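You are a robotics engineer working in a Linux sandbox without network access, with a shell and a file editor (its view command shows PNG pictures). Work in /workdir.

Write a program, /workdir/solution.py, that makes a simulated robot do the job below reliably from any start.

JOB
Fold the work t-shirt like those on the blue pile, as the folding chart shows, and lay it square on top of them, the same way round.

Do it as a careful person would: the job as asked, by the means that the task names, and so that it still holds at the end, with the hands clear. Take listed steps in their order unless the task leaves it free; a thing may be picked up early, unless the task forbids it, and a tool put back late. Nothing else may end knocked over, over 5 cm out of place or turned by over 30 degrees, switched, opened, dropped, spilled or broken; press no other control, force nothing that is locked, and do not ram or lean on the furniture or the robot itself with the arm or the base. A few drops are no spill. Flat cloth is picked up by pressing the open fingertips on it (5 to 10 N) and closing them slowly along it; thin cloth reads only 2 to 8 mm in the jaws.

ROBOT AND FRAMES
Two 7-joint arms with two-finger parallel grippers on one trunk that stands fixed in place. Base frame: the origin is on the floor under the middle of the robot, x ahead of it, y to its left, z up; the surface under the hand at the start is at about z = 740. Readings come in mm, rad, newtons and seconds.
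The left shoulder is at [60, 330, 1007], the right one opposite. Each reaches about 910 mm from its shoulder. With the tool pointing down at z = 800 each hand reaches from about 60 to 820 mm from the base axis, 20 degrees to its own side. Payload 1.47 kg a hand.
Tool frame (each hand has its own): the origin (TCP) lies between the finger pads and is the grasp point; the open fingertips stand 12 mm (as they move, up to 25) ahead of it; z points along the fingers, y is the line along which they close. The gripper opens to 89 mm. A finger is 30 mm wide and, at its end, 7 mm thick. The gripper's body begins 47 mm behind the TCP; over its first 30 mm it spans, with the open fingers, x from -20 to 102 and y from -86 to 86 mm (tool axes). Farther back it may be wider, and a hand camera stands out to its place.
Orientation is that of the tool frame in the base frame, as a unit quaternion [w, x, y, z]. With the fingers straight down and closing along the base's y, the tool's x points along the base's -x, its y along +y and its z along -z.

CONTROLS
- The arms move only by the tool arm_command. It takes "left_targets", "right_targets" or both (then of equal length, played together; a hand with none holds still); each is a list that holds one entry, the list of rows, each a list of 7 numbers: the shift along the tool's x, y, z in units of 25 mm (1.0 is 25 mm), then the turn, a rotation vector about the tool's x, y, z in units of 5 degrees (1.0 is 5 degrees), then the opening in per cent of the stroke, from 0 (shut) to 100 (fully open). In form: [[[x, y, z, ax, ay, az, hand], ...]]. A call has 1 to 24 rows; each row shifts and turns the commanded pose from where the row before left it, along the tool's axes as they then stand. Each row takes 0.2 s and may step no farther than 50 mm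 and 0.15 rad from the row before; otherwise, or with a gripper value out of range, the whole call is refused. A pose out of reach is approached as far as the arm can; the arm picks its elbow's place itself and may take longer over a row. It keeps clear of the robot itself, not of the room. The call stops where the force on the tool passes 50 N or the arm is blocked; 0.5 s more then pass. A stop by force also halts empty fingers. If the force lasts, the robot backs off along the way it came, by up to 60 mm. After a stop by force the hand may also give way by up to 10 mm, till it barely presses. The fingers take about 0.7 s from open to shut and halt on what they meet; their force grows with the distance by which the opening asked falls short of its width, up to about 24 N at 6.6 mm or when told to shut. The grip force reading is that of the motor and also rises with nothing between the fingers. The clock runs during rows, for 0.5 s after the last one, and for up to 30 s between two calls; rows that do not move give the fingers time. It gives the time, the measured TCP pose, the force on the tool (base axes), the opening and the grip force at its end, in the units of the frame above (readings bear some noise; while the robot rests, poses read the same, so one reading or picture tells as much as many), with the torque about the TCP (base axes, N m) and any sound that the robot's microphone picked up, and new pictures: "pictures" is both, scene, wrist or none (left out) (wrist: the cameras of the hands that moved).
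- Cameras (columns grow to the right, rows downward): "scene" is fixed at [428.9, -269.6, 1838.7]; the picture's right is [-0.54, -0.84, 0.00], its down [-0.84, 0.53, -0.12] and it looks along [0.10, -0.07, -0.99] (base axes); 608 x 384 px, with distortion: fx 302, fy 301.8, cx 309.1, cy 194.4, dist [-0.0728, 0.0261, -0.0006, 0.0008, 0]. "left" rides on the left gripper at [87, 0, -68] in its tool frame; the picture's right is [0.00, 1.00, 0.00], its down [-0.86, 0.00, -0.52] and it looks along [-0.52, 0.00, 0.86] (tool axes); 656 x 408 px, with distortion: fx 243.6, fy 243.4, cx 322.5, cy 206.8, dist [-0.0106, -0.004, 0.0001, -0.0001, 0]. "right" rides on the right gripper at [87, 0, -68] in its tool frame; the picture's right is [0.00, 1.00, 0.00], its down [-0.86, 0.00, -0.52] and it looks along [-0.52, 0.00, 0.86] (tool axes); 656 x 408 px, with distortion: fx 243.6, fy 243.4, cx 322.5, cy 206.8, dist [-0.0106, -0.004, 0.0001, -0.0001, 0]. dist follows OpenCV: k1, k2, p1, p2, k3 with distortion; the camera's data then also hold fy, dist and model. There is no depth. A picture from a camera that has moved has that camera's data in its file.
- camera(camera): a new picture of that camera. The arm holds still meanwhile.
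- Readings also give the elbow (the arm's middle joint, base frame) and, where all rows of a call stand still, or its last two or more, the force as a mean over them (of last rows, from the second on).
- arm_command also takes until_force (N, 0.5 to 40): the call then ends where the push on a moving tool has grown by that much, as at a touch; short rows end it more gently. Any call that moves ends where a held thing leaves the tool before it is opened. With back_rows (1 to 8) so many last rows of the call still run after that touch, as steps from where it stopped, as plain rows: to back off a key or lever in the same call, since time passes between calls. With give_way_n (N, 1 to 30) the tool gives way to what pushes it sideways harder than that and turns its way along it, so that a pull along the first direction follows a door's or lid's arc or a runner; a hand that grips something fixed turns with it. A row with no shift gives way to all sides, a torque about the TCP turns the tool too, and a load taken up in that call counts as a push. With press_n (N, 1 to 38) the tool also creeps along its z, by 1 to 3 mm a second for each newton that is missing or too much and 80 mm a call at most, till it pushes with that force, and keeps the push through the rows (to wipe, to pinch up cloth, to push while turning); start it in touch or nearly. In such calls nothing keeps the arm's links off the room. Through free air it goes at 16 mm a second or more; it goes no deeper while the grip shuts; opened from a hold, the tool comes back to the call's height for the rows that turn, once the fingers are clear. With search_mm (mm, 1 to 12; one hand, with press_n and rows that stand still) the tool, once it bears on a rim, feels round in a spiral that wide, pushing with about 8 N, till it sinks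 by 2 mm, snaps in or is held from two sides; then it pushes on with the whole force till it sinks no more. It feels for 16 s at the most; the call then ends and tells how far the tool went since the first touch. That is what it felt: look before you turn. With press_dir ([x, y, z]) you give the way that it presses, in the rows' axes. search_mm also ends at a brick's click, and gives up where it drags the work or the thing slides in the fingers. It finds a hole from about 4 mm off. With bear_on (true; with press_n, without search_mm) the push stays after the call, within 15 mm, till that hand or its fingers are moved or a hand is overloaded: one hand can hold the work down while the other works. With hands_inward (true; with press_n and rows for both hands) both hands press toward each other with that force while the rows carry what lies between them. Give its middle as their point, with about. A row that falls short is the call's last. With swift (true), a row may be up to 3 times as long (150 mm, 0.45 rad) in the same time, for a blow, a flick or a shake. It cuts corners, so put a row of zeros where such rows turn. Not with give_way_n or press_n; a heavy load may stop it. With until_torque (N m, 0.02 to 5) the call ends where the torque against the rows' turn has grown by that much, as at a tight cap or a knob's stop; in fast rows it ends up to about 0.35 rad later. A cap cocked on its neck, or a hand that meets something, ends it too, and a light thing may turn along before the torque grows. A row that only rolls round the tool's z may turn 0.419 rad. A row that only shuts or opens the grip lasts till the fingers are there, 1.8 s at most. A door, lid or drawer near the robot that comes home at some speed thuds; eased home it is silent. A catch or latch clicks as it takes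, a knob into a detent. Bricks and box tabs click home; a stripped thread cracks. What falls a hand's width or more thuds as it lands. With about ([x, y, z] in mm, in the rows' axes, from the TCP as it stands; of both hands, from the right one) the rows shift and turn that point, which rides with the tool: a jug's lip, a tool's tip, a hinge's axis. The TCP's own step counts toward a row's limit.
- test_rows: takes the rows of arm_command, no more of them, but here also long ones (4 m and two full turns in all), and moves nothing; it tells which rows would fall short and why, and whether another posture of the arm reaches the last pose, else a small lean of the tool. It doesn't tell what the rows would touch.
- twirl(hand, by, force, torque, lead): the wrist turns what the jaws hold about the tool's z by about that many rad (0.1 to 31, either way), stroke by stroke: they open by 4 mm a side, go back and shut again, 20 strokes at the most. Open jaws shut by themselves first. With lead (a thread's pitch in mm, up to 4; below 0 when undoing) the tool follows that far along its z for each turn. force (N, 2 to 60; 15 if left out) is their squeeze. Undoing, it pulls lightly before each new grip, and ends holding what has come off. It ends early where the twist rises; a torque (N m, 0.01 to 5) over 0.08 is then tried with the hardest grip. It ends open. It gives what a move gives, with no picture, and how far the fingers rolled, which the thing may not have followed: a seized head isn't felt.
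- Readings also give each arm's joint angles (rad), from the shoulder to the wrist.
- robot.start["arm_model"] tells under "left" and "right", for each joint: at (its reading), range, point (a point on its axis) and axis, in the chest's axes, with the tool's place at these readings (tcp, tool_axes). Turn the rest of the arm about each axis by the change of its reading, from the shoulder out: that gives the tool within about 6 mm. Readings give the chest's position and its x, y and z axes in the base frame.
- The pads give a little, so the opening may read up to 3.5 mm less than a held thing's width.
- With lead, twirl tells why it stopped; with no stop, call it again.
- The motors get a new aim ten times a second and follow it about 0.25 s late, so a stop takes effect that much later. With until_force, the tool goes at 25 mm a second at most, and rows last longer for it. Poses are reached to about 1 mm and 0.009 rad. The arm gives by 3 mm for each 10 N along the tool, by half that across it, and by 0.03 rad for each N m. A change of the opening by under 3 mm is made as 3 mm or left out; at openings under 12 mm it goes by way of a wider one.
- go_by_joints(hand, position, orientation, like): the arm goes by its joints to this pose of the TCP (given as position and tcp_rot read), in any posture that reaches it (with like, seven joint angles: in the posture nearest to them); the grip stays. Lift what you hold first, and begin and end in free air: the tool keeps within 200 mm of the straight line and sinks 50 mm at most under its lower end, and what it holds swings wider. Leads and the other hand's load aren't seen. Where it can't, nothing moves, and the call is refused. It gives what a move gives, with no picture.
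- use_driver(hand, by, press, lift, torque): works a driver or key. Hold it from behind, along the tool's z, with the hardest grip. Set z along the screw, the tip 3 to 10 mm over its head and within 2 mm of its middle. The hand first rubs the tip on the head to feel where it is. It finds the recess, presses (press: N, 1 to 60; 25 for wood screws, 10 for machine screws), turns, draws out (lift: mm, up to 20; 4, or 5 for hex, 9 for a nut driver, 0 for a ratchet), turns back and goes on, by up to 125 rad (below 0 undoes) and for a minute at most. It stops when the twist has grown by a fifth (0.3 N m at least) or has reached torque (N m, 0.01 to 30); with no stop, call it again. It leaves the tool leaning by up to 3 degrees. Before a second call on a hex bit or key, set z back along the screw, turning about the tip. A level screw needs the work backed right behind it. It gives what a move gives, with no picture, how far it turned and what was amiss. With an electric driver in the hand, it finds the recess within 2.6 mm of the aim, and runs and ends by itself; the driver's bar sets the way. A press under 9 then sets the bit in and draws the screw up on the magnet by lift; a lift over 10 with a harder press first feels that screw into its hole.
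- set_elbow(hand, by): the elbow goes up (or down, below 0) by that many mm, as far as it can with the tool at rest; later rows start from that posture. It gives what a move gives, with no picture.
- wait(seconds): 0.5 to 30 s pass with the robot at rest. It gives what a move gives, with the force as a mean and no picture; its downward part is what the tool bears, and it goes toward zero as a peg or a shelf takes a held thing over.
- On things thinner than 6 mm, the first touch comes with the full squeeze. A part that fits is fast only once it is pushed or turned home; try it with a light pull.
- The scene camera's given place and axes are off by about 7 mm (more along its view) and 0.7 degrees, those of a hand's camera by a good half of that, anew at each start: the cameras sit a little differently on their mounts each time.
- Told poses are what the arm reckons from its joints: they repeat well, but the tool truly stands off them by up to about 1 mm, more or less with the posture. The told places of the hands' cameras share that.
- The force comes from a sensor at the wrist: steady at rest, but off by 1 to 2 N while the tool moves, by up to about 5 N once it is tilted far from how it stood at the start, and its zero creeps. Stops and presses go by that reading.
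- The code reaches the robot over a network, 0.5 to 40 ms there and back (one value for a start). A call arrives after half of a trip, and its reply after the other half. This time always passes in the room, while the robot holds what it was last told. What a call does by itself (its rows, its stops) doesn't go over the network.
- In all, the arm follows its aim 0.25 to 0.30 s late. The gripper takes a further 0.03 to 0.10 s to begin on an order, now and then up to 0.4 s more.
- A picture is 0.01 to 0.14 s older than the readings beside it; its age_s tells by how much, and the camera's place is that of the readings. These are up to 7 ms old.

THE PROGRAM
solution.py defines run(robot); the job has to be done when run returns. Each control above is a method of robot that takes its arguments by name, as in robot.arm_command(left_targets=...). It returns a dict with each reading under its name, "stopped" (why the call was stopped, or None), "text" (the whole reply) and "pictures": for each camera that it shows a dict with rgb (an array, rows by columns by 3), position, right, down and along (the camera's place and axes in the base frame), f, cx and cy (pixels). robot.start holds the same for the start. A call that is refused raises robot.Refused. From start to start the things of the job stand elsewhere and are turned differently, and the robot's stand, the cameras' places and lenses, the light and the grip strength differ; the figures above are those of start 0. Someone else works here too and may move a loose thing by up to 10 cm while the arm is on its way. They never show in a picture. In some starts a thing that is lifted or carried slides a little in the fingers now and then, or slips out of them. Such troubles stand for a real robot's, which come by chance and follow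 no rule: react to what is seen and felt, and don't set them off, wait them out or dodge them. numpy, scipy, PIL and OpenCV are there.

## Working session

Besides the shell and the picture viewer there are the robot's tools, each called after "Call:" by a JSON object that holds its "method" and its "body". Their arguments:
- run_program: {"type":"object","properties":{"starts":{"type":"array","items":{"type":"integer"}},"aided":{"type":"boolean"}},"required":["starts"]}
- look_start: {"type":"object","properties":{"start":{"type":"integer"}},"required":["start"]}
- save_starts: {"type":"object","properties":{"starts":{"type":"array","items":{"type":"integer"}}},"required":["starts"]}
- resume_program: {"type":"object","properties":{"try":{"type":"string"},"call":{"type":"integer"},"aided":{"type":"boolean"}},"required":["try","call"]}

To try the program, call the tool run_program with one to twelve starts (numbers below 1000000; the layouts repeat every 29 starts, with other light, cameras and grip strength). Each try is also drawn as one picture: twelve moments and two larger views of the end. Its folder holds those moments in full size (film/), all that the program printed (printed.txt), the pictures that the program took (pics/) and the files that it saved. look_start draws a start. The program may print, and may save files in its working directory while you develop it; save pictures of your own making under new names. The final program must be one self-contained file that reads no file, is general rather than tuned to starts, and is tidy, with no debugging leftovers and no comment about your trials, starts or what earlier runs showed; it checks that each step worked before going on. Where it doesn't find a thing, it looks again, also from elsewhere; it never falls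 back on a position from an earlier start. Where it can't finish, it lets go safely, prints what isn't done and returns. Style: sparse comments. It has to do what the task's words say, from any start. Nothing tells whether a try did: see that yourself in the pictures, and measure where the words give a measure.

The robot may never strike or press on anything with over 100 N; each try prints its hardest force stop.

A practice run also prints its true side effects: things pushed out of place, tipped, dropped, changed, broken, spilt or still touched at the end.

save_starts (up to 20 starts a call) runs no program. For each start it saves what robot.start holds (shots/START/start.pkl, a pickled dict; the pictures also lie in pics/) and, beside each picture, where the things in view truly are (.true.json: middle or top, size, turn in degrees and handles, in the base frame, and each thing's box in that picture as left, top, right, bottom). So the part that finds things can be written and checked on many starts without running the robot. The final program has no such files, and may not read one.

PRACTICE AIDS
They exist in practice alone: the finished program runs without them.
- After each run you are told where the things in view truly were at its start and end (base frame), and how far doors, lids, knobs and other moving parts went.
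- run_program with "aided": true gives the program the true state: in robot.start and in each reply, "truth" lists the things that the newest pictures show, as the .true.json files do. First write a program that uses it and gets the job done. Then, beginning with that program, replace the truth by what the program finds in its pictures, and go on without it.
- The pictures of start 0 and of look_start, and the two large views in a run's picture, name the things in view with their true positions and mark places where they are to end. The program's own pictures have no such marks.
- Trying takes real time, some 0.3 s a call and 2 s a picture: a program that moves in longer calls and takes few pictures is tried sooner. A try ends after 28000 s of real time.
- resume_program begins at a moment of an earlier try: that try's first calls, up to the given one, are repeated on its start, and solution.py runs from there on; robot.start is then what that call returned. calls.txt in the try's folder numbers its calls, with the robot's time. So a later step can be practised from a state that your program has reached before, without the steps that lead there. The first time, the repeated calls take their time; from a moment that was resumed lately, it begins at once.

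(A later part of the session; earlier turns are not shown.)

```bash
cd /workdir/dev; ls; cat f.sh; wc -l p*.py; cat p5_job.py
```

```text
b.sh
cmp.py
dbg.py
e.sh
ev.py
exp.py
f.sh
fin.py
fin2.py
flat.py
ft.py
ft2.py
fu.py
h1.py
h2.py
h3.py
h4.py
h5.py
hg.py
hm.py
hm2.py
hm3.py
hv.py
lg.sh
m.sh
mk.sh
mo.py
mock.py
off.py
old
ov.py
p0_head.py
p1_arms.py
p2_eyes.py
p3_find.py
p4_hands.py
p5_job.py
pick.py
pk.py
pl.py
pp.py
prof.py
pt.py
pv.py
raw.py
skew.py
sl.py
st.py
starts.json
sv.py
t8.py
tab.py
tail.py
tip.py
tl.py
var.py
x6.py
y1.py
z.py
#!/bin/bash
cd /workdir/dev; ./mk.sh p0_head.py p1_arms.py p2_eyes.py p3_find.py p4_hands.py p5_job.py
   43 p0_head.py
  190 p1_arms.py
  115 p2_eyes.py
  147 p3_find.py
  144 p4_hands.py
  462 p5_job.py
    8 pick.py
   11 pk.py
   11 pl.py
   16 pp.py
   10 prof.py
   16 pt.py
   14 pv.py
 1187 total
# ---------------------------------------------------------------- the job

FAR, NEAR = -1, 1
# Distances from the shirt's middle line: its folded sides, the creases, and where the shoulders are taken.
FOLD = 138.0
SHOULDER_FOLD = 134.0
HEM_FOLD = 119.0
SLEEVE_FOLD = {FAR: 60.0, NEAR: 56.0}
SHOULDER_PINCH = {FAR: 232.0, NEAR: 240.0}
SWAY_ROWS = 14
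SHAKE = 20
LOOK_OFFSETS = ((0, 0), (50, -40), (-40, -60))


class Folder(Worker):
    """Each step looks first: it returns True if its work is done, else it does it and is called again."""

    def __init__(self, robot):
        super().__init__(robot)
        self.shirt = self.pile = self.home = self.plan = self.near = self.dropped = None
        self.round, self.loaded = 0, False

    def achieve(self, step, *args):
        """Repeats a step till it is done; after trouble the hands let go and look from elsewhere."""
        offsets = list(LOOK_OFFSETS)
        for self.round in range(6):
            self.offset = np.array(offsets[0], float)
            try:
                if step(*args):
                    return
            except Trouble as trouble:
                offsets.pop(0)
                if not offsets:
                    raise
                print(f"Trying again: {trouble}.")
                self.let_go()
            self.plan = None
        raise Trouble("repeating the step does not help")

    def look_at_shirt(self, top):
        if self.plan is None:
            F = self.shirt
            self.plan = Plan(self.look(left=np.minimum(F.at(0, top), (np.inf, 340)), right=F.at(0, top + 360)))
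        axis = cells(self.shirt.at(0, np.arange(100, 300, 10)))
        return next((m for m in blobs(self.plan) if probe(m.astype(float), axis).mean() > 0.5), None)

    def survey(self, top=200):
        """The shirt's region and its depth map."""
        mask = self.look_at_shirt(top)
        if mask is None:
            raise Trouble("the shirt is not where it was laid")
        return mask, depth_map(mask)

    def refit(self, depth, *parts):
        """Moves the shirt's frame to where parts of its outline fit, if they do; gives the share that fits."""
        frame, share = fit_outline(depth, self.shirt, *joined(*parts))
        if share > 0.35:
            self.shirt = frame
        return share

    def side_at(self, depth, s, b):
        """The a of the shirt's outline on one side."""
        F = self.shirt
        return F.of(outline_along(depth, F.at(s * FOLD, b), s * F.left, 150))[0]

    def end_at(self, depth, a, b, way):
        """The b of the shirt's outline near a place, toward the collar (way 1) or the hem (-1)."""
        F = self.shirt
        return F.of(outline_along(depth, F.at(a, b), way * F.up, 120))[1]

    def centre(self, depth, last):
        """Sets the shirt's frame between its folded sides, which have to be straight down to b = last."""
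        F, bs = self.shirt, np.linspace(70, last, 12)
        near, far = (np.array([self.side_at(depth, s, b) for b in bs]) for s in (NEAR, FAR))
        if np.percentile(np.abs(near - far - FOLD - HEM_FOLD), 80) > 55:
            raise Trouble("the sides are not folded straight")
        slope, a = least_squares(lambda v: v[0] * bs + v[1] - (near + far) / 2, [0, 0], loss="soft_l1", f_scale=3).x
        self.shirt = F = Frame(F.at(a, 0), F.angle - math.degrees(slope))
        top = np.median([self.end_at(depth, a, 20, 1) - np.interp(abs(a), *LAID_LINE.T) for a in range(-100, 101, 10)])
        self.shirt = Frame(F.at(0, top), F.angle)
        return self.shirt

    def find_things(self):
        """Looks over the whole table; gives the shirt's region."""
        arms, first = self.arms, {"right": (480, -560), "left": (520, 420)}
        arms.move({h: changed(arms.at[h], z=1150) for h in HANDS})
        for h, xy in first.items():
            arms.reposture(h, self.lookout(h, xy))
        views = self.look(**first) + self.look(left=(560, 150), right=(560, -210))
        plan = Plan(views)
        self.near = near_edge(plan)
        share, self.pile, _ = find_pile(Plan(views, PILE_TOP - 20))
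        if share < 0.55:
            raise Trouble("the pile is not to be seen")
        for mask in blobs(plan):
            if probe(mask.astype(float), cells([self.pile.at(0, PILE_MIDDLE)]))[0] < 0.5:
                return mask
        raise Trouble("the shirt is not to be seen")

    def lies_spread(self):
        mask = self.look_at_shirt(200)
        if mask is None:
            return False
        if shows_print(self.plan, mask):
            raise Trouble("the shirt lies face up")
        # Where the table's edge is far from the robot, the near side hangs over it.
        sides = [side(s * HALF_BODY, 340, 620) for s in ((FAR, NEAR) if self.near < 260 else (FAR,))]
        return self.refit(depth_map(mask), across(BODY_LENGTH, 120), *sides) > 0.55

    def spread(self):
        """Takes the shirt by the shoulders and lays it out face down, with the collar to the left."""
        if self.shirt is not None and self.lies_spread():
            return True
        mask = self.find_things()
        (F, share), depth, pinches = find_shoulders(mask), depth_map(mask), []
        flip, dropped, self.dropped = 1 if self.shirt is None else -1, self.dropped, None
        if dropped:
            F, flip = dropped, 1
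        elif share < 0.45:
            raise Trouble("the shirt's shoulders are not to be seen")
        for h, s in (("left", flip), ("right", -flip)):
            out = unit(F.angle + s * 14)
            edge = outline_along(depth, F.at(s * 235, np.interp(235, *TOP_LINE.T)), out, 160)
            pinches.append(Pinch(h, edge, -out, F.angle + flip * 90, deep=37))
        self.arms.move({p.hand: changed(p.pose(), z=950) for p in pinches})
        self.pinch(*pinches)
        try:
            self.lay(*pinches, shake=bool(dropped))
        except Trouble:
            kept = [p for p in pinches if self.arms.holds(p.hand)]
            if len(kept) == 1:
                print("A shoulder has slipped out of the fingers; taking it again.")
                return self.lay(*self.regain(*kept), shake=True)
            # A dropped shirt's shoulders land below the hands.
            left, right = (self.arms.at[h][:2] for h in HANDS)
            angle = heading(left - right) - 90
            self.shirt, self.dropped = None, Frame((left + right) / 2 + 111 * unit(angle), angle)
            raise

    def regain(self, kept):
        """Takes the other shoulder again while one is still held; gives both pinches.

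        Hung from one shoulder, the shirt ends in the opposite corner of the hem. Laid down by that diagonal,
        it shows the other shoulder on its outline.
        """
        arms, (hand, free), s = self.arms, sorted(HANDS, key=lambda h: h != kept.hand), 1 - 2 * HANDS.index(kept.hand)
        yaw, middle = wrap(-90, MID_YAW[hand]), 90

        def cloth_below(xy):
            regions = blobs(Plan(self.look(**{free: xy})), 100e2)
            if not regions:
                raise Trouble("the shirt is not to be seen")
            return min(regions, key=lambda m: length(GRID[m] - xy).min())

        arms.move({free: self.lookout(free, (500, middle - s * 480)), hand: changed(arms.at[hand], z=1300)})
        arms.move({hand: pose((460, middle - s * 60), TABLE + 740, yaw, 0)}, {"rows": SWAY_ROWS},
                  {hand: pose((480, middle + s * 360), 1130, yaw, 0), "step": 30})
        trail = GRID[cloth_below((500, middle - s * 70 - 55))]
        tip = trail[s * trail[:, 1] < (s * trail[:, 1]).min() + 8].mean(0)
        corner = Pinch(free, tip, s * unit(90), 0, deep=40)
        arms.reposture(free, changed(corner.pose(), z=900))
        self.pinch(corner, watch=False)

        def both(x, z, half):
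            return {hand: pose((x, middle + s * half), z, yaw, 0), free: pose((x, middle - s * half), z, corner.yaw, 0)}

        first, last = self.near + 490, self.near + 60
        arms.move({free: changed(arms.at[free], z=850)}, both(first - 100, 1200, 280))
        arms.move(both(first - 100, 1200, 370), until_force=3, skips=0)
        half = abs(arms.at[hand][1] - arms.at[free][1]) / 2 - 4
        arms.move(both(first, 1170, half), {"rows": SWAY_ROWS}, both(first - 30, 1090, half),
                  both(last, TABLE + 16, half), step=30)
        self.check_grip(HANDS)
        self.release([free], -s * unit(90), 20)
        kept.spot, across = arms.at[hand][:2], -s * 37
        out = unit(across + s * 76)
        edge = outline_along(depth_map(cloth_below(kept.spot + (300, -s * 280 - 55))), kept.spot + 463 * unit(across),
                             out, 110)
        shoulder = Pinch(free, edge, -out, 90 + s * 53, deep=37)
        arms.reposture(free, changed(shoulder.pose(), z=900))
        self.pinch(shoulder)
        return (kept, shoulder)[::s]

    def lay(self, left, right, shake=False):
        half, bearing = length(left.spot - right.spot) / 2, heading(left.spot - right.spot)

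        def both(middle, angle, z, slack=1, twist=0, splay=0):
            return {p.hand: pose(middle + s * (half - slack) * unit(angle), z, angle + s * (180 + twist) + p.skew, 0,
                                 s * splay * unit(angle)) for p, s in ((left, 1), (right, -1))}

        x, hang, turning = 490 if self.near < 225 else 505, BODY_LENGTH - 96, abs(bearing) > 40
        top = TABLE + hang + 40
        first = SHOULDER["left"][1] - math.sqrt(825 ** 2 - (x + half - SHOULDER["left"][0]) ** 2)
        last = first + hang + 5
        lift = [both((left.spot + right.spot) / 2, bearing, 830, slack=4), both((520, 50), 90 * turning, 1130),
                both((500, 30), 60 * turning, top - 20)]
        if shake and SHAKE:
            for tilt in (25, -25):
                cos, sin = unit(tilt)
                poses = both((480, 30), 60 * turning, top + 10, slack=half * (1 - cos) + 2, twist=SHAKE)
                lift += [{h: changed(poses[h], z=top + s * half * sin - by) for h, s in zip(HANDS, (1, -1))}
                         for by in (0, 45, 0, 45, 0, 45, 0)] + [{"rows": 4}]
            lift.append(lift[2])
        self.arms.move(*lift, both((x, -40), 30 * turning, top + 10, twist=10),
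                       both((x, first + 40), 0, top + 10, twist=10), both((x, first), 0, top, twist=10) | {"step": 15},
                       {"rows": 6})
        self.shirt = Frame((x, last + 96), 90)
        self.arms.move(both((x, first + 45), 0, top - 50, twist=10), both((x, last - 200), 0, 935, twist=10, splay=30),
                       both((x, last), 0, TABLE + 16, slack=0, twist=10, splay=30), step=40)
        self.release(HANDS, unit(90), 20)

    def open_shoulders(self):
        """Brushes the shoulders flat where they have fallen back over the shirt."""
        (_, depth), F = self.survey(), self.shirt
        top = np.interp(128, *LAID_LINE.T)
        lacks = {a: self.end_at(depth, a, 70, 1) - top for a in (FAR * 128, NEAR * 128)}
        fallen = {a: lack for a, lack in lacks.items() if lack > max(20, 10 * self.round)}
        if not fallen:
            outline = joined(top_line(190, LAID_LINE), side(-HALF_BODY, 340, 620))
            frame, share = fit_outline(depth, Frame(F.at(8, 0), F.angle), *outline, tether=60)
            if share < 0.33:
                raise Trouble("the shirt does not lie flat")
            self.shirt = frame
            return True
        self.arms.reposture("right", pose(F.at(0, 450), 950, -180, 30, 12 * F.up))
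        for a, lack in fallen.items():
            self.sweep(a, top, lack)

    def sweep(self, a, top, lack):
        """The right hand holds the shirt down while the shut left one slides under the fallen part and on."""
        F, arms = self.shirt, self.arms
        first, low = top + 2 * lack + 20, TABLE + 6.5 - 0.5 * min(self.round, 2)
        hold = standing("right", pose(F.at(0.8 * a, 450), 0, -180, 30, 12 * F.up), TABLE - 1)
        off, high = {"right": changed(hold, z=800)}, low + 0.14 * lack

        def brush(b, z, lean, gap=0):
            return {"left": pose(F.at(a, b), z, 180, gap, lean * F.up)}

        arms.move({"left": changed(arms.at["left"], gap=0)}, brush(first + 5, 800, 10) | off,
                  brush(first + 5, 770, 10) | {"right": changed(hold, z=hold[2] + 8)},
                  brush(first, low + 1, 10) | {"right": hold, "rows": 2})
        # A finger that snags in a crease would drag the shirt along, so the stroke ends at a light pull.
        arms.move(brush(top + 1.6 * lack, low, 10), brush(top + 0.9 * lack, high, 5), brush(top - 25, high - 2, -10),
                  step=25, skips=0, until_force=1.8)
        b = F.of(arms.at["left"][:2])[1] + (8 if arms.reply["stopped"] else -15)
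        arms.move(brush(b, 785, 0, 20), brush(b, 815, 0, 20) | off, step=25)

    def fold_side(self, s):
        """Folds one side in by shoulder and hem; the far side also draws the shirt fully onto the table."""
        (_, depth), F = self.survey(), self.shirt
        if self.round and all(s * self.side_at(depth, s, b) < FOLD + 45 for b in (400, 500, 600)):
            if s == FAR:
                self.refit(depth, top_line(130, LAID_LINE), side(-(FOLD + HEM_FOLD) / 2, 360, 620, -HEM_FOLD))
            return True
        out, G = s * F.left, F
        lines = SHOULDER_FOLD, HEM_FOLD - 3 if s == FAR else self.side_at(depth, FAR, 610) + 2 * HEM_FOLD - 3
        # Where creases have drawn the hem's corner in, it is pulled out to its place.
        short = np.clip(BODY_LENGTH - 30 - self.end_at(depth, s * 170, BODY_LENGTH - 30, -1), 0, 60)
        width = s * self.side_at(depth, s, 610 - short)
        slack = np.array([s * np.clip(HALF_BODY - 10 - width, 0, 40), short])
        pinches = [Pinch("left", F.at(s * SHOULDER_PINCH[s], 125), -out, 90, gap=40, rise=0),
                   Pinch("right", F.at(s * width, 610 - short), -out, 90)]
        self.pinch(*pinches, watch=False)
        if length(slack) > 8:
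            lifted = changed(self.arms.at["right"], z=TABLE + 10)
            self.arms.move({"right": lifted}, {"right": changed(lifted, F.at(*1.3 * slack) - F.origin)}, step=15)
        if s == FAR:
            by = {"left": 565 - F.at(0, 125)[0], "right": max(515, self.near + 265) - F.at(0, 610)[0]}
            at = self.arms.at
            self.arms.move({h: changed(at[h], z=TABLE + 10) for h in HANDS},
                           {h: changed(at[h], (by[h] + 18) * out, z=TABLE + 10) for h in HANDS}, step=20)
            chest, hem = F.at(0, 125) + by["left"] * out, F.at(0, 610) + by["right"] * out
            self.shirt = G = Frame(chest + 125 * unit(heading(chest - hem)), heading(chest - hem))
        goals = {}
        for p, stretch, line in zip(pinches, ((0, -3), slack + (0, 3)), lines):
            a, b = F.of((p.spot + p.grip) / 2) + stretch
            goals[p.hand] = pose(G.at(2 * s * line - a, b), TABLE + 12, p.yaw + G.angle - F.angle, 0)
        self.swing(goals, 40)
        self.release(HANDS, -out, 35)

    def fold_sleeves(self):
        (mask, _), F = self.survey(), self.shirt
        points, done = F.of(GRID[mask & (GRID[..., 0] > self.near + 25)]), True
        for s in (FAR, NEAR):
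            a, b = points[(points[:, 1] < 380) & (s * points[:, 0] > FOLD + 20 + 8 * self.round)].T
            if len(a) < 20:
                continue
            tip, line, done = (s * a).max(), SLEEVE_FOLD[s], False
            b = b[s * a > tip - 30].mean()
            p = Pinch("left", F.at(s * tip, b), -s * F.left, 90)
            self.pinch(p, least=1.0)
            goal = F.at(s * (2 * line - tip + 35), np.clip(205, b, b + 26))
            self.swing({"left": pose(goal, TABLE + 15, p.yaw, 0)}, 0.6 * (tip - line - 29))
            self.release(["left"], -s * F.left, 35)
        return done

    def take_end(self, depth, b, inset, least, cant=0.0, **how):
        """Pinches both corners of the end that lies near b; gives the pinches."""
        F, pinches = self.shirt, []
        for h, s, aside in (("right", NEAR, (-80, -120)), ("left", FAR, (0, 0))):
            a = self.side_at(depth, s, b - 40) - s * inset
            pinches.append(Pinch(h, F.at(a, self.end_at(depth, a, b, -1)), F.up, 0, cant=cant * (s == NEAR), **how))
            self.arms.reposture(h, changed(pinches[-1].pose(), aside, z=880))
        self.pinch(*pinches, least=least)
        return pinches

    def fold_hem(self):
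        """Lifts the hem, draws the shirt toward the middle of the table and lays the hem below the collar."""
        (mask, depth), F, arms = self.survey(200 if self.round == 0 else 100), self.shirt, self.arms
        if np.percentile(F.of(GRID[mask])[:, 1], 99) < 500:
            self.centre(depth, 320)
            if not all(abs(self.end_at(depth, a, PILE_LENGTH, -1) - PILE_LENGTH) < 40 for a in (-100, 0, 100)):
                raise Trouble("the folded shirt has not the length of the others")
            return True
        F = self.centre(depth, 620)
        pinches = self.take_end(depth, BODY_LENGTH, 23, 3.0, cant=-8, gap=62, deep=50, rise=5, scoop=10)
        middle, held = np.mean([F.of(p.spot) for p in pinches], 0)

        def both(frame, b, z, shift=0, lean=0):
            return {p.hand: pose(frame.at(F.of(p.spot)[0] + shift, b), z, p.yaw, 0, lean * F.up * (p.hand == "right"))
                    for p in pinches}

        arms.move(both(F, held, 800), both(F, held - 15, 1080, 15, 25), both(F, held - 215, 1000, 15, 25), {"rows": 2},
                  step=30, pictures="wrist")
        self.check_grip(HANDS)
        # The hanging hem may hide the collar from the right hand's camera.
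        cloth = Plan(self.views()[:1]).cloth
        a, b = F.of(GRID[cloth]).T
        guess = Frame(F.at(0, np.percentile(b[(np.abs(a) < 100) & (b > 0)], 0.1)), F.angle)
        shoulders = joined(top_line(130, LAID_LINE), side(FOLD, 70, 200), side(-FOLD, 70, 200))
        G, _ = fit_outline(depth_map(cloth), guess, *shoulders)
        self.shirt = G = Frame(G.at(0, 60) + 60 * F.up, F.angle)
        aside = 6 - middle
        arms.move(both(G, 275, 935, aside, 25), both(G, 185, 850, aside, 25), both(G, 135, TABLE + 28, aside, 12),
                  step=30)
        self.smooth_off(F.up, (0, TABLE + 21), (60, TABLE + 21), (70, TABLE + 110))

    def look_at_pile(self):
        """Finds the pile anew; gives the frame of its topmost shirt, its points and the top view."""
        views, arms, middle = [], self.arms, self.pile.at(0, PILE_MIDDLE)
        if length(arms.at["right"][:2] - middle) > 300:
            arms.reposture("right", self.lookout("right", middle + (0, -55)))
        for aside in (-55, 110, -180):
            views += self.look(right=middle + (0, aside))
            plan = Plan(views, PILE_TOP + (10 if self.loaded else -20))
            share, frame, points = find_pile(plan, self.pile.angle)
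            if share > (0.3 if self.loaded else 0.6):
                return frame, points, plan
        raise Trouble("the pile is not to be seen")

    def slide_pile(self, goal):
        """Slides the pile sideways by the foot of its lowest shirt."""
        (self.pile, points, _), arms = self.look_at_pile(), self.arms
        P = Frame(self.pile.at(0, PILE_MIDDLE) + PILE_MIDDLE * goal.up, goal.angle)

        def beyond(frame, s):
            return np.percentile(s * frame.of(points)[:, 0], 99.7) - HALF_PILE

        s, astray = max((1, -1), key=lambda s: beyond(goal, s)), goal.of(P.origin)[1]
        if beyond(goal, s) < 24 + 4 * self.round:
            if abs(astray) < (32 if self.loaded else 90) and abs(wrap(self.pile.angle - goal.angle)) < 15:
                return True
            # Lengthwise the pile is moved in a zigzag.
            goal, s = Frame(goal.at(110, astray / 2), goal.angle), -1
        # The fingers straddle the line that the pile's middle is to follow, so that it does not swing round.
        a, b = goal.of(P.origin)
        aim = PILE_MIDDLE + HALF_PILE * np.clip(b / max(abs(a), 60), -0.4, 0.4)

        def pusher(frame, off, z=None):
            beside = frame.at(s * (HALF_PILE + 15 + off), aim)
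            p = pose(beside, TABLE, frame.angle - 180 + s * 90, OPEN, -s * 8 * frame.left)
            return {"right": standing("right", p, TABLE + 3) if z is None else changed(p, z=z)}

        clear = max(beyond(P, s), 0) + 28
        arms.move(pusher(P, clear, 1000), pusher(P, clear, PILE_TOP + 45))
        if arms.move(pusher(P, clear, TABLE + 15), until_force=8)["stopped"]:
            raise Trouble("the hand met something beside the pile")
        arms.move(pusher(P, clear) | {"rows": 2}, pusher(P, 5), pusher(goal, 5), step=22, until_force=20)
        self.pile = Frame(goal.origin + arms.at["right"][:2] - pusher(goal, 5)["right"][:2], goal.angle)
        arms.move(pusher(self.pile, 40, TABLE + 9), pusher(self.pile, 40, 950))

    def fetch_pile(self):
        """Brings the pile to where both hands reach over it."""
        if self.home is None:
            self.home = self.look_at_pile()[0]
        x = self.home.at(0, PILE_MIDDLE)[0]
        spot = max(x + np.clip(470 - x, -50, 50), self.near + 200), self.shirt.at(0, PILE_LENGTH)[1] - 250
        return self.slide_pile(Frame(spot + PILE_MIDDLE * self.home.up, self.home.angle))

    def turn_over(self):
        """Lifts the shirt by its fold and lays it on the pile, collar first and face up."""
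        mask, arms, P = self.look_at_shirt(100), self.arms, self.pile
        if mask is None:
            return True
        depth = depth_map(mask)
        F = self.centre(depth, 320)
        pinches = self.take_end(depth, PILE_LENGTH, 34, 5.0, gap=70, deep=50, rise=9, scoop=14)
        middle, held = np.mean([F.of(p.spot) for p in pinches], 0)
        turn, hang = wrap(P.angle + 180 - F.angle, 90), held + 8

        def both(place, share, z, lean=0):
            """Both hands with a share of the turn made; they part a little to keep the fold taut."""
            G, poses = Frame(place, F.angle + share * turn), {}
            for p in pinches:
                a, b = (F.of(p.spot) - (middle, held)) * (1 + 0.036 * share, 1 - 2 * share)
                poses[p.hand] = pose(G.at(a, b), z, p.yaw + share * turn, 0, lean * G.up * (p.hand == "right"))
            return poses

        high, lifted, first = PILE_TOP + hang + 55, F.at(middle, held - 180), P.at(-5, -80)
        last = PILE_MIDDLE + held / 2 - 15
        arms.move(both(F.at(middle, held), 0, 800, 5), both(F.at(middle, held - 80), 0.1, 930, 25),
                  both(lifted, 0.25, high, 25), step=30)
        self.check_grip(HANDS, 3.0)
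        carry = [both(lifted + t * (first - lifted) - (50 * math.sin(math.pi * t), 0), 0.25 + 0.75 * t, high,
                      max(25 - 60 * t, 0)) for t in np.linspace(0.2, 1, 5)]
        arms.move(*carry, {"rows": SWAY_ROWS}, step=30)
        self.check_grip(HANDS, 3.0)
        # The collar is lowered beyond the pile and drawn onto it, so that it ends flat.
        arms.move(both(first, 1, PILE_TOP + hang), both(P.at(0, last - 150), 1, PILE_TOP + 85), step=25)
        arms.move(both(P.at(0, last - 25), 1, PILE_TOP + 35), both(P.at(0, last), 1, PILE_TOP + 17), step=20)
        self.loaded = True
        # A longer stroke would drag the whole shirt along.
        self.smooth_off(-P.up, (0, PILE_TOP + 17), (22, PILE_TOP + 17), (65, PILE_TOP + 60), (70, PILE_TOP + 105))

    def check_stack(self):
        """Looks whether the shirt lies face up and within the outline that the pile had."""
        (_, points, plan), P = self.look_at_pile(), self.pile
        outmost = np.percentile(np.abs(P.of(points) - (0, PILE_MIDDLE)), 99.8, axis=0)
        if max(outmost - (HALF_PILE, PILE_LENGTH / 2)) > 28:
            raise Trouble("the shirt stands out over the pile")
        if not self.loaded or not shows_print(plan, length(GRID - P.at(0, PILE_MIDDLE)) < HALF_PILE):
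            raise Trouble("the shirt's front does not show on the pile")
        return True

    def work(self, *steps):
        """Does the steps in their order; where one fails, lets go and tells what is left undone."""
        for k, (_, *step) in enumerate(steps):
            try:
                self.achieve(*step)
            except Exception as trouble:
                print(f"Stopped: {trouble}. Not done: {'; '.join(what for what, *_ in steps[k:])}.")
                with suppress(Exception):
                    self.let_go()
                return False
        return True


def run(robot):
    folder = Folder(robot)
    done = folder.work(("lay the shirt out face down", folder.spread),
                       ("brush its shoulders flat", folder.open_shoulders),
                       ("fold the far side in", folder.fold_side, FAR),
                       ("fold the near side in", folder.fold_side, NEAR),
                       ("fold the sleeves in", folder.fold_sleeves),
                       ("fold the hem up", folder.fold_hem),
                       ("bring the pile within reach", folder.fetch_pile),
                       ("turn the shirt over onto the pile", folder.turn_over),
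                       ("have it lie square and face up", folder.check_stack))
    if folder.home is not None:
        done &= folder.work(("slide the pile back to its place", folder.slide_pile, folder.home))
    if done:
        print("The shirt lies folded on the pile.")
```

```bash
cd /workdir/dev; cat cmp.py h5.py; ls -d ../*/073* ../*/*/073* 2>/dev/null; cat p4_hands.py
```

```text
from off import *
# cmp.py dir/group ...
ims=[];labs=[]
X=eval(os.environ.get('X','(170,850)'));Y=eval(os.environ.get('Y','(-230,580)'));res=float(os.environ.get('RES',1.8))
for a in sys.argv[1:]:
    d,g=a.split('/'); d='/workdir/runs/'+d
    if g=='-1': g=groups(d)[-1]
    ims.append(Canvas(Plan(views(d,g.split(',')),float(os.environ.get('Z',744))),X,Y,res).im);labs.append(a)
sheet(ims,int(os.environ.get('C',3)),'/workdir/v/a.png',labs)

SLIP, ROW = None, 12
_lay = Folder.lay
def lay(W, *a, **k):
    if getattr(W, "slipped", 0):
        return _lay(W, *a, **k)
    W.slipped = 1
    send = Arms.send
    def short(self, path, pictures, options):
        Arms.send = send
        send(self, path[:ROW], None, {})
        self.move({h: changed(self.at[h], gap=25) for h in SLIP} | {"rows": 4}, {h: changed(self.at[h], gap=0) for h in SLIP} | {"rows": 4})
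        raise Trouble("test slip")
    Arms.send = short
    return _lay(W, *a, **k)
Folder.lay = lay
_work = Folder.work
Folder.work = lambda W, *steps: _work(W, *steps[:1])
hook(Folder, "lies_spread", after=lambda W, r: log("SPREAD", r))
_spread = Folder.spread
def spread(W):
    if W.shirt is not None:
        W.lies_spread()
        return True
    return _spread(W)
Folder.spread = spread
../runs/073_start1237
../runs/073_start1238
../runs/073_start1239
../runs/073_start1240
../runs/073_start1241
../runs/073_start1243
../runs/073_start1245
../runs/073_start1246
# ---------------------------------------------------------------- handling cloth

class Pinch:
    """A pinch at an edge: the inner finger pins the cloth, the outer one slides up to it along the table.

    Far from the shoulder the jaws are skewed so that the tool can lean for reach with both fingers down.
    """

    def __init__(self, hand, edge, inward, camera, gap=45.0, deep=35.0, rise=2.0, scoop=3.0, cant=0.0):
        self.hand, self.edge, self.outward = hand, edge, -inward
        self.spot, self.rise, self.level = edge + deep * inward, rise, TABLE - 2.5
        skew, tilt = np.mgrid[-60:61:5, -32:33:2].reshape(2, -1)
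        ways, asides = unit(heading(inward) + skew), tilt[:, None] * unit(heading(inward) + skew + 90)
        gaps = np.minimum(gap / np.cos(np.radians(skew)), max(gap, 70.0))
        first = [pose(self.spot - w * g / 2, TABLE, 0, g, a + w * math.degrees(rise / g))
                 for w, g, a in zip(ways, gaps, asides)]
        last = [pose(self.spot, TABLE, 0, 0, a + w * scoop) for w, a in zip(ways, asides)]
        lacking = np.maximum(reach(hand, first)[1], 0) + np.maximum(reach(hand, last)[1], 0)
        best = (np.hypot(skew / 2.5, tilt - cant) + 20 * lacking).argmin()
        self.inward, self.aside, self.gap, self.skew = ways[best], asides[best], gaps[best], skew[best]
        # Sliding outward under load close to the shoulder would wedge the arm.
        radial = self.spot - SHOULDER[hand][:2]
        self.wedges = length(radial) < 520 and radial @ self.inward > 0.4 * length(radial)
        self.give, self.ease, self.scoop = (0.3, 1.0, 0.0) if self.wedges else (0.0, 0.0, scoop)
        self.grip = self.spot - self.give * self.gap * self.inward
        self.yaw = jaw_yaw(hand, heading(inward), camera) + self.skew

    def pose(self, share=1.0, wiggle=0.0):
        """The pose with a share of the first gap left."""
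        gap = share * self.gap
        most = max(math.atan(self.rise / (self.gap + 7)), math.radians(self.scoop))
        lean = min(math.atan(self.rise / (gap + 7)), most)
        middle = self.spot - self.inward * (gap / 2 + (1 - share) * self.give * self.gap)
        leaning = pose(middle, 0, self.yaw + wiggle, gap, math.degrees(max(lean, -0.1)) * self.inward + self.aside)
        return standing(self.hand, leaning, self.level + (1 - share) * self.ease)

    def balance(self, push, torque):
        """Corrects height and lean from what the wrist feels; tells whether both fingers bore well."""
        inner = 0.5 + (torque[0] * self.inward[1] - torque[1] * self.inward[0]) / max(push, 2.0) / (self.gap + 7)
        change = 0.0 if push < 2 else 1.4 if inner > 0.8 else -0.9 if inner < 0.1 else 0.0
        self.rise += change
        self.level = max(self.level + np.clip(0.3 * (push - PRESS), -2.5, 6.0) - 0.5 * max(change, 0), TABLE - 6)
        return not change and abs(push - PRESS) < 4


class Worker:
    """Looking and the basic moves with cloth."""

    def __init__(self, robot):
        self.arms = Arms(robot)
        self.mounts = dict.fromkeys(HANDS)
        self.offset = np.zeros(2)
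        self.views()

    def views(self):
        pictures = self.arms.reply["pictures"]
        for h in HANDS:
            if h in pictures and self.mounts[h] is None and self.arms.gap(h) > OPEN - 1:
                self.mounts[h] = find_mount(pictures[h])
        return [View(pictures[h], np.zeros(6) if self.mounts[h] is None else self.mounts[h], self.arms.gap(h))
                for h in HANDS if h in pictures]

    def lookout(self, hand, xy):
        return pose(xy + self.offset, 1190, wrap(-90, MID_YAW[hand]), OPEN, (0, 14))

    def look(self, **places):
        """Pictures from the hands, high over their places."""
        arms, goals = self.arms, {h: self.lookout(h, xy) for h, xy in places.items()}
        arms.move({h: changed(arms.at[h], z=max(arms.at[h][2], 900)) for h in goals}, goals, {"rows": 2},
                  pictures="wrist")
        views = self.views()
        for h in goals:
            if arms.elbow_swivel(h) > SWIVEL:
                arms.reposture(h, goals[h])
        return views

    def pinch(self, *pinches, least=1.8, watch=True):
        """Press the open fingertips on the cloth and close them along it, till each holds at least that much."""
        arms = self.arms

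        def above(height):
            return {p.hand: changed(p.pose(), z=p.pose()[2] + height) for p in pinches}

        arms.move(above(80), above(40) | {"rows": 2}, pictures="wrist" if watch else None)
        if any(arms.miss(p.hand) > 8 for p in pinches):
            raise Trouble("a hand cannot reach the cloth")
        if watch:
            depth = depth_map(Plan(self.views()).cloth)
            for p in pinches:
                outline_along(depth, p.edge, p.outward, 22.0)
        free = {p.hand: (arms.force(p.hand)[2], arms.torque(p.hand)) for p in pinches}
        arms.move(above(8), above(0) | {"rows": 2}, skips=0)
        for _ in range(4):
            if all([p.balance(arms.force(p.hand)[2] - free[p.hand][0], arms.torque(p.hand) - free[p.hand][1])
                    for p in pinches]):
                break
            arms.move(above(0) | {"rows": 2}, skips=0)
        arms.move(*[{p.hand: p.pose(share, 1.5 * (k % 2)) for p in pinches}
                    for k, share in enumerate([1, 0.8, 0.6, 0.4, 0.2, 0, 0, 0])],
                  skips=0, **({"press_n": PRESS} if any(p.wedges for p in pinches) else {}))
        self.check_grip([p.hand for p in pinches], least)

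    def check_grip(self, hands, least=0.8):
        for h in hands:
            if self.arms.gap(h) < least:
                raise Trouble(f"the {h} hand holds too little cloth")

    def swing(self, goals, height):
        """Carry what the hands hold over to the goals in an arc."""
        starts = {h: self.arms.at[h] for h in goals}
        legs = []
        for turn in np.linspace(0, math.pi, 7)[1:]:
            share, up = (1 - math.cos(turn)) / 2, [0, 0, height * math.sin(turn), 0, 0, 0, 0]
            legs.append({h: p + share * (goals[h] - p) + up for h, p in starts.items()})
        self.arms.move(*legs, step=25)

    def release(self, hands, way, follow):
        """Open the hands and draw them off along a way, then up."""
        def gone(by, rise):
            return {h: changed(self.arms.at[h], by * way, z=self.arms.at[h][2] + rise, gap=40) for h in hands}

        self.arms.move(gone(0, 0) | {"rows": 2}, gone(follow, 5) | {"step": 25}, gone(follow + 10, 90))

    def smooth_off(self, way, *path):
        """Open both hands ahead of the trailing finger, which then strokes the held end flat: path of (way, z)."""
        legs = [{h: changed(self.arms.at[h], (by + 22) * way, z=z, gap=50) for h in HANDS} for by, z in path]
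        self.arms.move(legs[0] | {"rows": 3}, *legs[1:], step=22)

    def let_go(self):
        """Set down whatever the hands hold, open them and lift them clear."""
        arms = self.arms
        arms.at = {h: arms.read_pose(h, p[3], p[4]) for h, p in arms.at.items()}
        holding = [h for h in HANDS if arms.at[h][4] == 0 and arms.holds(h)]
        if holding and all(arms.at[h][2] > TABLE + 40 for h in holding):
            with suppress(Trouble):
                arms.move({h: changed(arms.at[h], z=TABLE + 25) for h in holding}, until_force=8)
        for h, away in (("right", -70), ("left", 70)):
            p = changed(arms.at[h], z=arms.at[h][2] + 4, gap=max(arms.at[h][4], 45))
            with suppress(Trouble):
                arms.move({h: p, "rows": 3}, {h: changed(p, z=max(p[2], PILE_TOP + 70))},
                          {h: changed(p, (0, away), z=max(p[2], 950))})
                arms.reposture(h, arms.at[h])
```

```bash
cd /workdir/dev; cat p0_head.py p1_arms.py; cat fu.py
```

```text
"""Fold the work t-shirt as the chart shows and lay it on the pile.

Lengths are mm and angles degrees, in the base frame, unless said otherwise.
"""
import math
import re
from contextlib import suppress

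import cv2
import numpy as np
from scipy import ndimage
from scipy.optimize import least_squares, minimize
from scipy.spatial.transform import Rotation

HANDS = ("left", "right")
SHOULDER = {"left": np.array([60.0, 330.0, 1007.0]), "right": np.array([60.0, -330.0, 1007.0])}
MID_YAW = {"left": 168.0, "right": -168.0}
TABLE = 740.0
OPEN = 89.0
PRESS = 7.5
SWIVEL = 45.0


class Trouble(Exception):
    """A step did not work."""


def unit(angle):
    return np.stack([np.cos(np.radians(angle)), np.sin(np.radians(angle))], -1)


def heading(v):
    return math.degrees(math.atan2(v[1], v[0]))


def wrap(angle, middle=0.0, period=360.0):
    return (angle - middle + period / 2) % period - period / 2 + middle


def length(v):
    return np.linalg.norm(v, axis=-1)


# ---------------------------------------------------------------- arms

def pose(xy, z, yaw, gap, lean=(0.0, 0.0)):
    """Middle of the fingertips, turn about the vertical, jaw gap, and the way the tips lean."""
    return np.array([xy[0], xy[1], z, yaw, gap, lean[0], lean[1]], float)


def changed(p, shift=(0.0, 0.0), z=None, yaw=None, gap=None, lean=None):
    return pose(p[:2] + shift, p[2] if z is None else z, p[3] if yaw is None else yaw,
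                p[4] if gap is None else gap, p[5:] if lean is None else lean)


def tip_length(gap):
    return np.interp(gap, [0, 30, 45, 60, 75, OPEN], [24.6, 24.6, 23.6, 21.0, 17.0, 12.5])


def tool_axis(lean):
    size = np.radians(length(lean))[..., None]
    return np.concatenate([np.radians(lean) * np.sinc(size / np.pi), -np.cos(size)], -1)


def reach(hand, poses):
    """The outward way, the lean that the reach demands along it, and how far poses still lie beyond reach."""
    poses = np.atleast_2d(poses)
    tips, back = poses[:, :3] - SHOULDER[hand], 247.0 + tip_length(poses[:, 4])
    outward = tips[:, :2] / length(tips[:, :2])[:, None]
    extra = np.arange(0.0, 110.0, 0.5)
    axis = tool_axis(poses[:, None, 5:] + extra[:, None] * outward[:, None])
    wrist = tips[:, None] - back[:, None, None] * axis
    along = (wrist * axis).sum(-1)
    stretch = np.hypot(along, length(wrist - along[..., None] * axis) - 76.0)
    allowed = -axis[..., 2] > np.cos(np.radians(np.minimum(42.0 + 0.4 * (poses[:, 2:3] - TABLE), 110.0)))
    stretch[:, 1:][~allowed[:, 1:]] = np.inf
    cramped = np.clip(200.0 - length(wrist[:, 0, :2]), 0.0, 120.0) * (tips[:, 2] < 0)
    lean = extra[np.maximum(stretch, 628.0).argmin(1)] - np.degrees(cramped / back)
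    return outward, lean, np.maximum(stretch.min(1) - 630.0, 0.0)


def tool_poses(hand, poses):
    """TCP positions and rotations for poses; the tool leans as far as the reach demands."""
    poses = np.atleast_2d(poses)
    outward, more, beyond = reach(hand, poses)
    lean = poses[:, 5:] + more[:, None] * outward
    reached = poses[:, :3] - np.c_[beyond[:, None] * outward, 0 * beyond]
    tilt = Rotation.from_rotvec(np.c_[lean[:, 1], -lean[:, 0], 0 * more], degrees=True)
    turn = tilt * Rotation.from_euler("z", poses[:, 3], degrees=True) * Rotation.from_rotvec([0, np.pi, 0])
    return reached - tip_length(poses[:, 4])[:, None] * tool_axis(lean), turn


def standing(hand, p, level):
    """The pose at the height that puts the lowest finger corner at a level."""
    axes = tool_poses(hand, changed(p, z=level))[1][0].as_matrix()
    return changed(p, z=level + 14.0 * abs(axes[2, 0]) + (p[4] / 2 + 7.0) * abs(axes[2, 1]))


def jaw_yaw(hand, closing, camera):
    """Yaw that closes the jaws along one heading, with the camera nearest to another."""
    yaw = wrap(closing + 90.0, camera + 180.0, 180.0)
    return wrap(yaw, MID_YAW[hand])


class Arms:
    """Plays paths of poses as rows and keeps track of where the hands were sent."""

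    def __init__(self, robot):
        self.robot, self.reply = robot, robot.start
        self.sent = {h: self.measured(h) for h in HANDS}
        self.at = {h: self.read_pose(h, MID_YAW[h], self.gap(h)) for h in HANDS}

    def measured(self, hand):
        w, x, y, z = self.reply[hand + "_tcp_rot"]
        return np.array(self.reply[hand + "_position"], float), Rotation.from_quat([x, y, z, w])

    def gap(self, hand):
        return self.reply[hand + "_width"]

    def holds(self, hand):
        return self.gap(hand) > 0.8 and self.reply[hand + "_grip_force"] > 5

    def force(self, hand):
        return np.array(self.reply[hand + "_wrist_force"], float)

    def torque(self, hand):
        return 1000.0 * np.array(self.reply[hand + "_ft_torque"], float)

    def elbow_swivel(self, hand):
        return abs(math.degrees(self.reply[hand + "_joint angles"][2]))

    def read_pose(self, hand, near_yaw, gap):
        place, turn = self.measured(hand)
        axis = turn.apply([0, 0, 1])
        lean = unit(heading(axis)) * math.degrees(math.acos(np.clip(-axis[2], -1, 1)))
        upright = Rotation.from_rotvec([-lean[1], lean[0], 0], degrees=True) * turn
        tip = place + tip_length(gap) * axis
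        return pose(tip, tip[2], wrap(heading(upright.apply([-1, 0, 0])), near_yaw), gap, lean)

    def miss(self, hand):
        return length(self.measured(hand)[0] - tool_poses(hand, self.at[hand])[0][0])

    def sample(self, start, goals, step, least):
        """Poses from start to goals, spaced so that no row is too long for any hand."""
        share = np.linspace(0, 1, 25)
        cost = np.full(24, 1e-6)
        for h, goal in goals.items():
            places, turns = tool_poses(h, start[h] + share[:, None] * (goal - start[h]))
            angles = (turns[:-1].inv() * turns[1:]).magnitude()
            roll_only = abs(goal[3] - start[h][3]) / 24 * math.pi / 180
            cost = np.maximum(cost, np.maximum(length(np.diff(places, axis=0)) / step,
                                               np.maximum(angles, roll_only) / 0.13))
        total = np.r_[0, np.cumsum(cost)]
        count = max(least, math.ceil(total[-1] - 0.02))
        shares = np.interp(np.linspace(0, total[-1], count + 1)[1:], total, share)
        return [{h: start[h] + s * (goals[h] - start[h]) for h in goals} for s in shares]

    def move(self, *legs, step=46.0, pictures=None, skips=5, **options):
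        """Each leg maps hands to poses, and may hold its own "step" and least number of "rows".

        The path may skip that many stretches that an arm cannot reach.
        """
        hands = [h for h in HANDS if any(h in leg for leg in legs)]
        here, path = {h: self.at[h] for h in hands}, []
        for leg in legs:
            goals = {h: leg.get(h, here[h]) for h in hands}
            path += self.sample(here, goals, leg.get("step", step), leg.get("rows", 1))
            here = goals
        while path:
            done = self.send(path[:24], pictures if len(path) <= 24 else None, options)
            if self.reply["stopped"] and "out of reach" not in self.reply["stopped"]:
                if "until_force" in options:
                    return self.reply
                raise Trouble("a move was stopped: " + self.reply["stopped"])
            skips -= bool(self.reply["stopped"]) or done < len(path[:24])
            if skips < 0:
                raise Trouble("an arm cannot get where it should")
            path = path[done + 2 * (done < len(path[:24])):] or path[-1:] * (done < len(path[:24]))
        return self.reply

    def send(self, path, pictures, options):
        """One call; gives how many poses of the path were passed."""
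        hands = list(path[0])
        aims = {h: tool_poses(h, [p[h] for p in path]) for h in hands}
        rows, trace, passed = {h: [] for h in hands}, {h: [self.sent[h]] for h in hands}, []
        for k, poses in enumerate(path):
            shift = {h: aims[h][0][k] - trace[h][-1][0] for h in hands}
            turn = {h: (trace[h][-1][1].inv() * aims[h][1][k]).as_rotvec() for h in hands}
            parts = max(1, *(math.ceil(max(length(shift[h]) / 49.5, length(turn[h]) / 0.148)) for h in hands))
            for part in range(min(parts, 24 - len(passed))):
                for h in hands:
                    place, axes = trace[h][-1]
                    rows[h].append([*axes.inv().apply(shift[h] / parts) / 25.0, *np.degrees(turn[h] / parts) / 5.0,
                                    np.clip(100.0 * poses[h][4] / OPEN, 0.0, 100.0)])
                    trace[h].append((place + shift[h] / parts, axes * Rotation.from_rotvec(turn[h] / parts)))
                passed.append(k + (part == parts - 1))
        targets = {h + "_targets": [np.array(rows[h]).tolist()] for h in hands}
        self.reply = self.robot.arm_command(**targets, **options, **({"pictures": pictures} if pictures else {}))
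        short = dict(re.findall(r"(left|right) hand out of reach.*?row (\d+)", self.reply["text"]))
        last = min(map(int, short.values()), default=len(passed))
        for h in hands:
            self.at[h] = path[max(passed[last - 1], 1) - 1][h]
            (place, axes), (aim, aim_axes) = self.measured(h), trace[h][last]
            if h in short:
                self.sent[h] = place, axes
            elif self.reply["stopped"] and not short:
                self.sent[h] = place, axes
                self.at[h] = self.read_pose(h, self.at[h][3], self.at[h][4])
            elif length(self.force(h)) < 2.5:
                halfway = Rotation.from_rotvec((aim_axes.inv() * axes).as_rotvec() / 2)
                self.sent[h] = (aim + place) / 2, aim_axes * halfway
            else:
                self.sent[h] = aim, aim_axes
        return passed[last - 1]

    def reposture(self, hand, goal):
        """Go to a pose in free air with the elbow straight above the arm."""
        (place,), turn = tool_poses(hand, goal)
        side = -1.0 if hand == "left" else 1.0
        bearing = heading(place - SHOULDER[hand])
        like = [math.radians(side * bearing), -0.1, 0.0, 1.7, 0.0, 1.5,
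                math.radians(side * (bearing - goal[3]) - 180.0)]
        x, y, z, w = turn[0].as_quat().tolist()
        try:
            self.reply = self.robot.go_by_joints(hand=hand, position=place.tolist(), orientation=[w, x, y, z],
                                                 like=like)
        except self.robot.Refused:
            return self.move({hand: goal})
        self.sent[hand] = self.measured(hand)
        self.at[hand] = changed(goal, gap=self.at[hand][4])
        return self.reply


from off import *
# fu.py RUN: packet on the pile right after it was laid, with the pile's top shirt as found just before (needs no log)
ims=[];labs=[]
for d in [x for r in sys.argv[1:] for x in dirs(r)]:
    G=groups(d); solo=[not os.path.exists(f'{d}/pics/{g}_left.png') for g in G]
    k=max(i for i,s in enumerate(solo) if not s and any(solo[i:]) and any(solo[:i]) and views(d,[G[i]])[0].place[2]>1200)
    before=max(i for i in range(k) if solo[i]); after=min(i for i in range(k,len(G)) if solo[i])
    s,P,_=find_pile(Plan(views(d,[G[before]]),PILE_TOP-20),0)
    plan=Plan(views(d,[G[after]]),float(os.environ.get('Z',812)))
    s2,Q,_=find_pile(Plan(views(d,[G[after]]),PILE_TOP+10),0)
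    res=float(os.environ.get('RES',1.25))
    a,b=np.meshgrid(np.arange(200,-200,-res),np.arange(-50,420,res))
    uv=cells(P.origin+a[...,None]*P.left-b[...,None]*P.up).astype(np.float32)
    med=np.median(plan.rgb[plan.cloth].max(1))
    im=np.ascontiguousarray(np.clip(255*(cv2.remap(plan.rgb,uv,None,cv2.INTER_CUBIC).clip(0)*(160/med)/255)**0.9,0,255).astype(np.uint8)[...,::-1])
    px=lambda a,b:(int((200-a)/res),int((b+50)/res))
    cv2.rectangle(im,px(143,-8),px(-143,364),(0,255,0),1)
    print(os.path.basename(d),G[before],G[after],'pile %.1f'%P.angle,'packet turn %.1f'%(Q.angle-P.angle),'neck',P.of(Q.at(0,0)).round(),'foot',P.of(Q.at(0,362)).round(),round(s2,2))
    ims.append(im);labs.append(os.path.basename(d)[4:])
sheet(ims,int(os.environ.get('C',4)),'/workdir/v/a.png',labs)
```

```bash
cd /workdir/dev; C=4 RES=2.4 python3 cmp.py $(for n in 1237 1238 1239 1240 1241 1243 1245 1246; do echo 073_start$n/-1; done); cp /workdir/v/a.png /workdir/v/b.png; for n in 1237 1238 1239 1240 1241 1243 1245 1246; do echo == $n; grep -E "SPREAD|refit|Trying|Stopped|slipped" ../runs/073_start$n/printed.txt | cut -c1-150; done; python3 fu.py $(for n in 1237 1238 1239 1240 1241 1243 1245 1246 1247 1248; do echo 067_start$n; done)
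```

```text
== 1237
A shoulder has slipped out of the fingers; taking it again.
== 1238
A shoulder has slipped out of the fingers; taking it again.
== 1239
A shoulder has slipped out of the fingers; taking it again.
== 1240
A shoulder has slipped out of the fingers; taking it again.
== 1241
Trying again: test slip.
== 1243
Trying again: test slip.
== 1245
Trying again: test slip.
== 1246
A shoulder has slipped out of the fingers; taking it again.
067_start1237 098 115 pile 2.4 packet turn 1.2 neck [2. 7.] foot [ -6. 369.] 0.69
067_start1238 108 126 pile 2.7 packet turn 1.2 neck [15.  2.] foot [  7. 364.] 0.68
067_start1239 104 122 pile -4.3 packet turn 4.8 neck [28. -2.] foot [ -3. 358.] 0.67
067_start1240 099 118 pile -4.3 packet turn 0.4 neck [ 2. -4.] foot [ -1. 358.] 0.57
067_start1241 110 129 pile -8.9 packet turn 1.0 neck [ 9. -9.] foot [  2. 353.] 0.62
067_start1243 108 125 pile -0.3 packet turn 0.6 neck [13.  9.] foot [ 10. 371.] 0.7
067_start1245 101 119 pile -2.6 packet turn 0.5 neck [5. 4.] foot [  2. 366.] 0.54
067_start1246 104 121 pile 10.3 packet turn 1.7 neck [16.  3.] foot [  5. 365.] 0.7
067_start1247 104 123 pile 5.3 packet turn -3.1 neck [-17.   0.] foot [  3. 362.] 0.66
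067_start1248 107 125 pile 0.7 packet turn -1.4 neck [-7. -5.] foot [  2. 357.] 0.61
```

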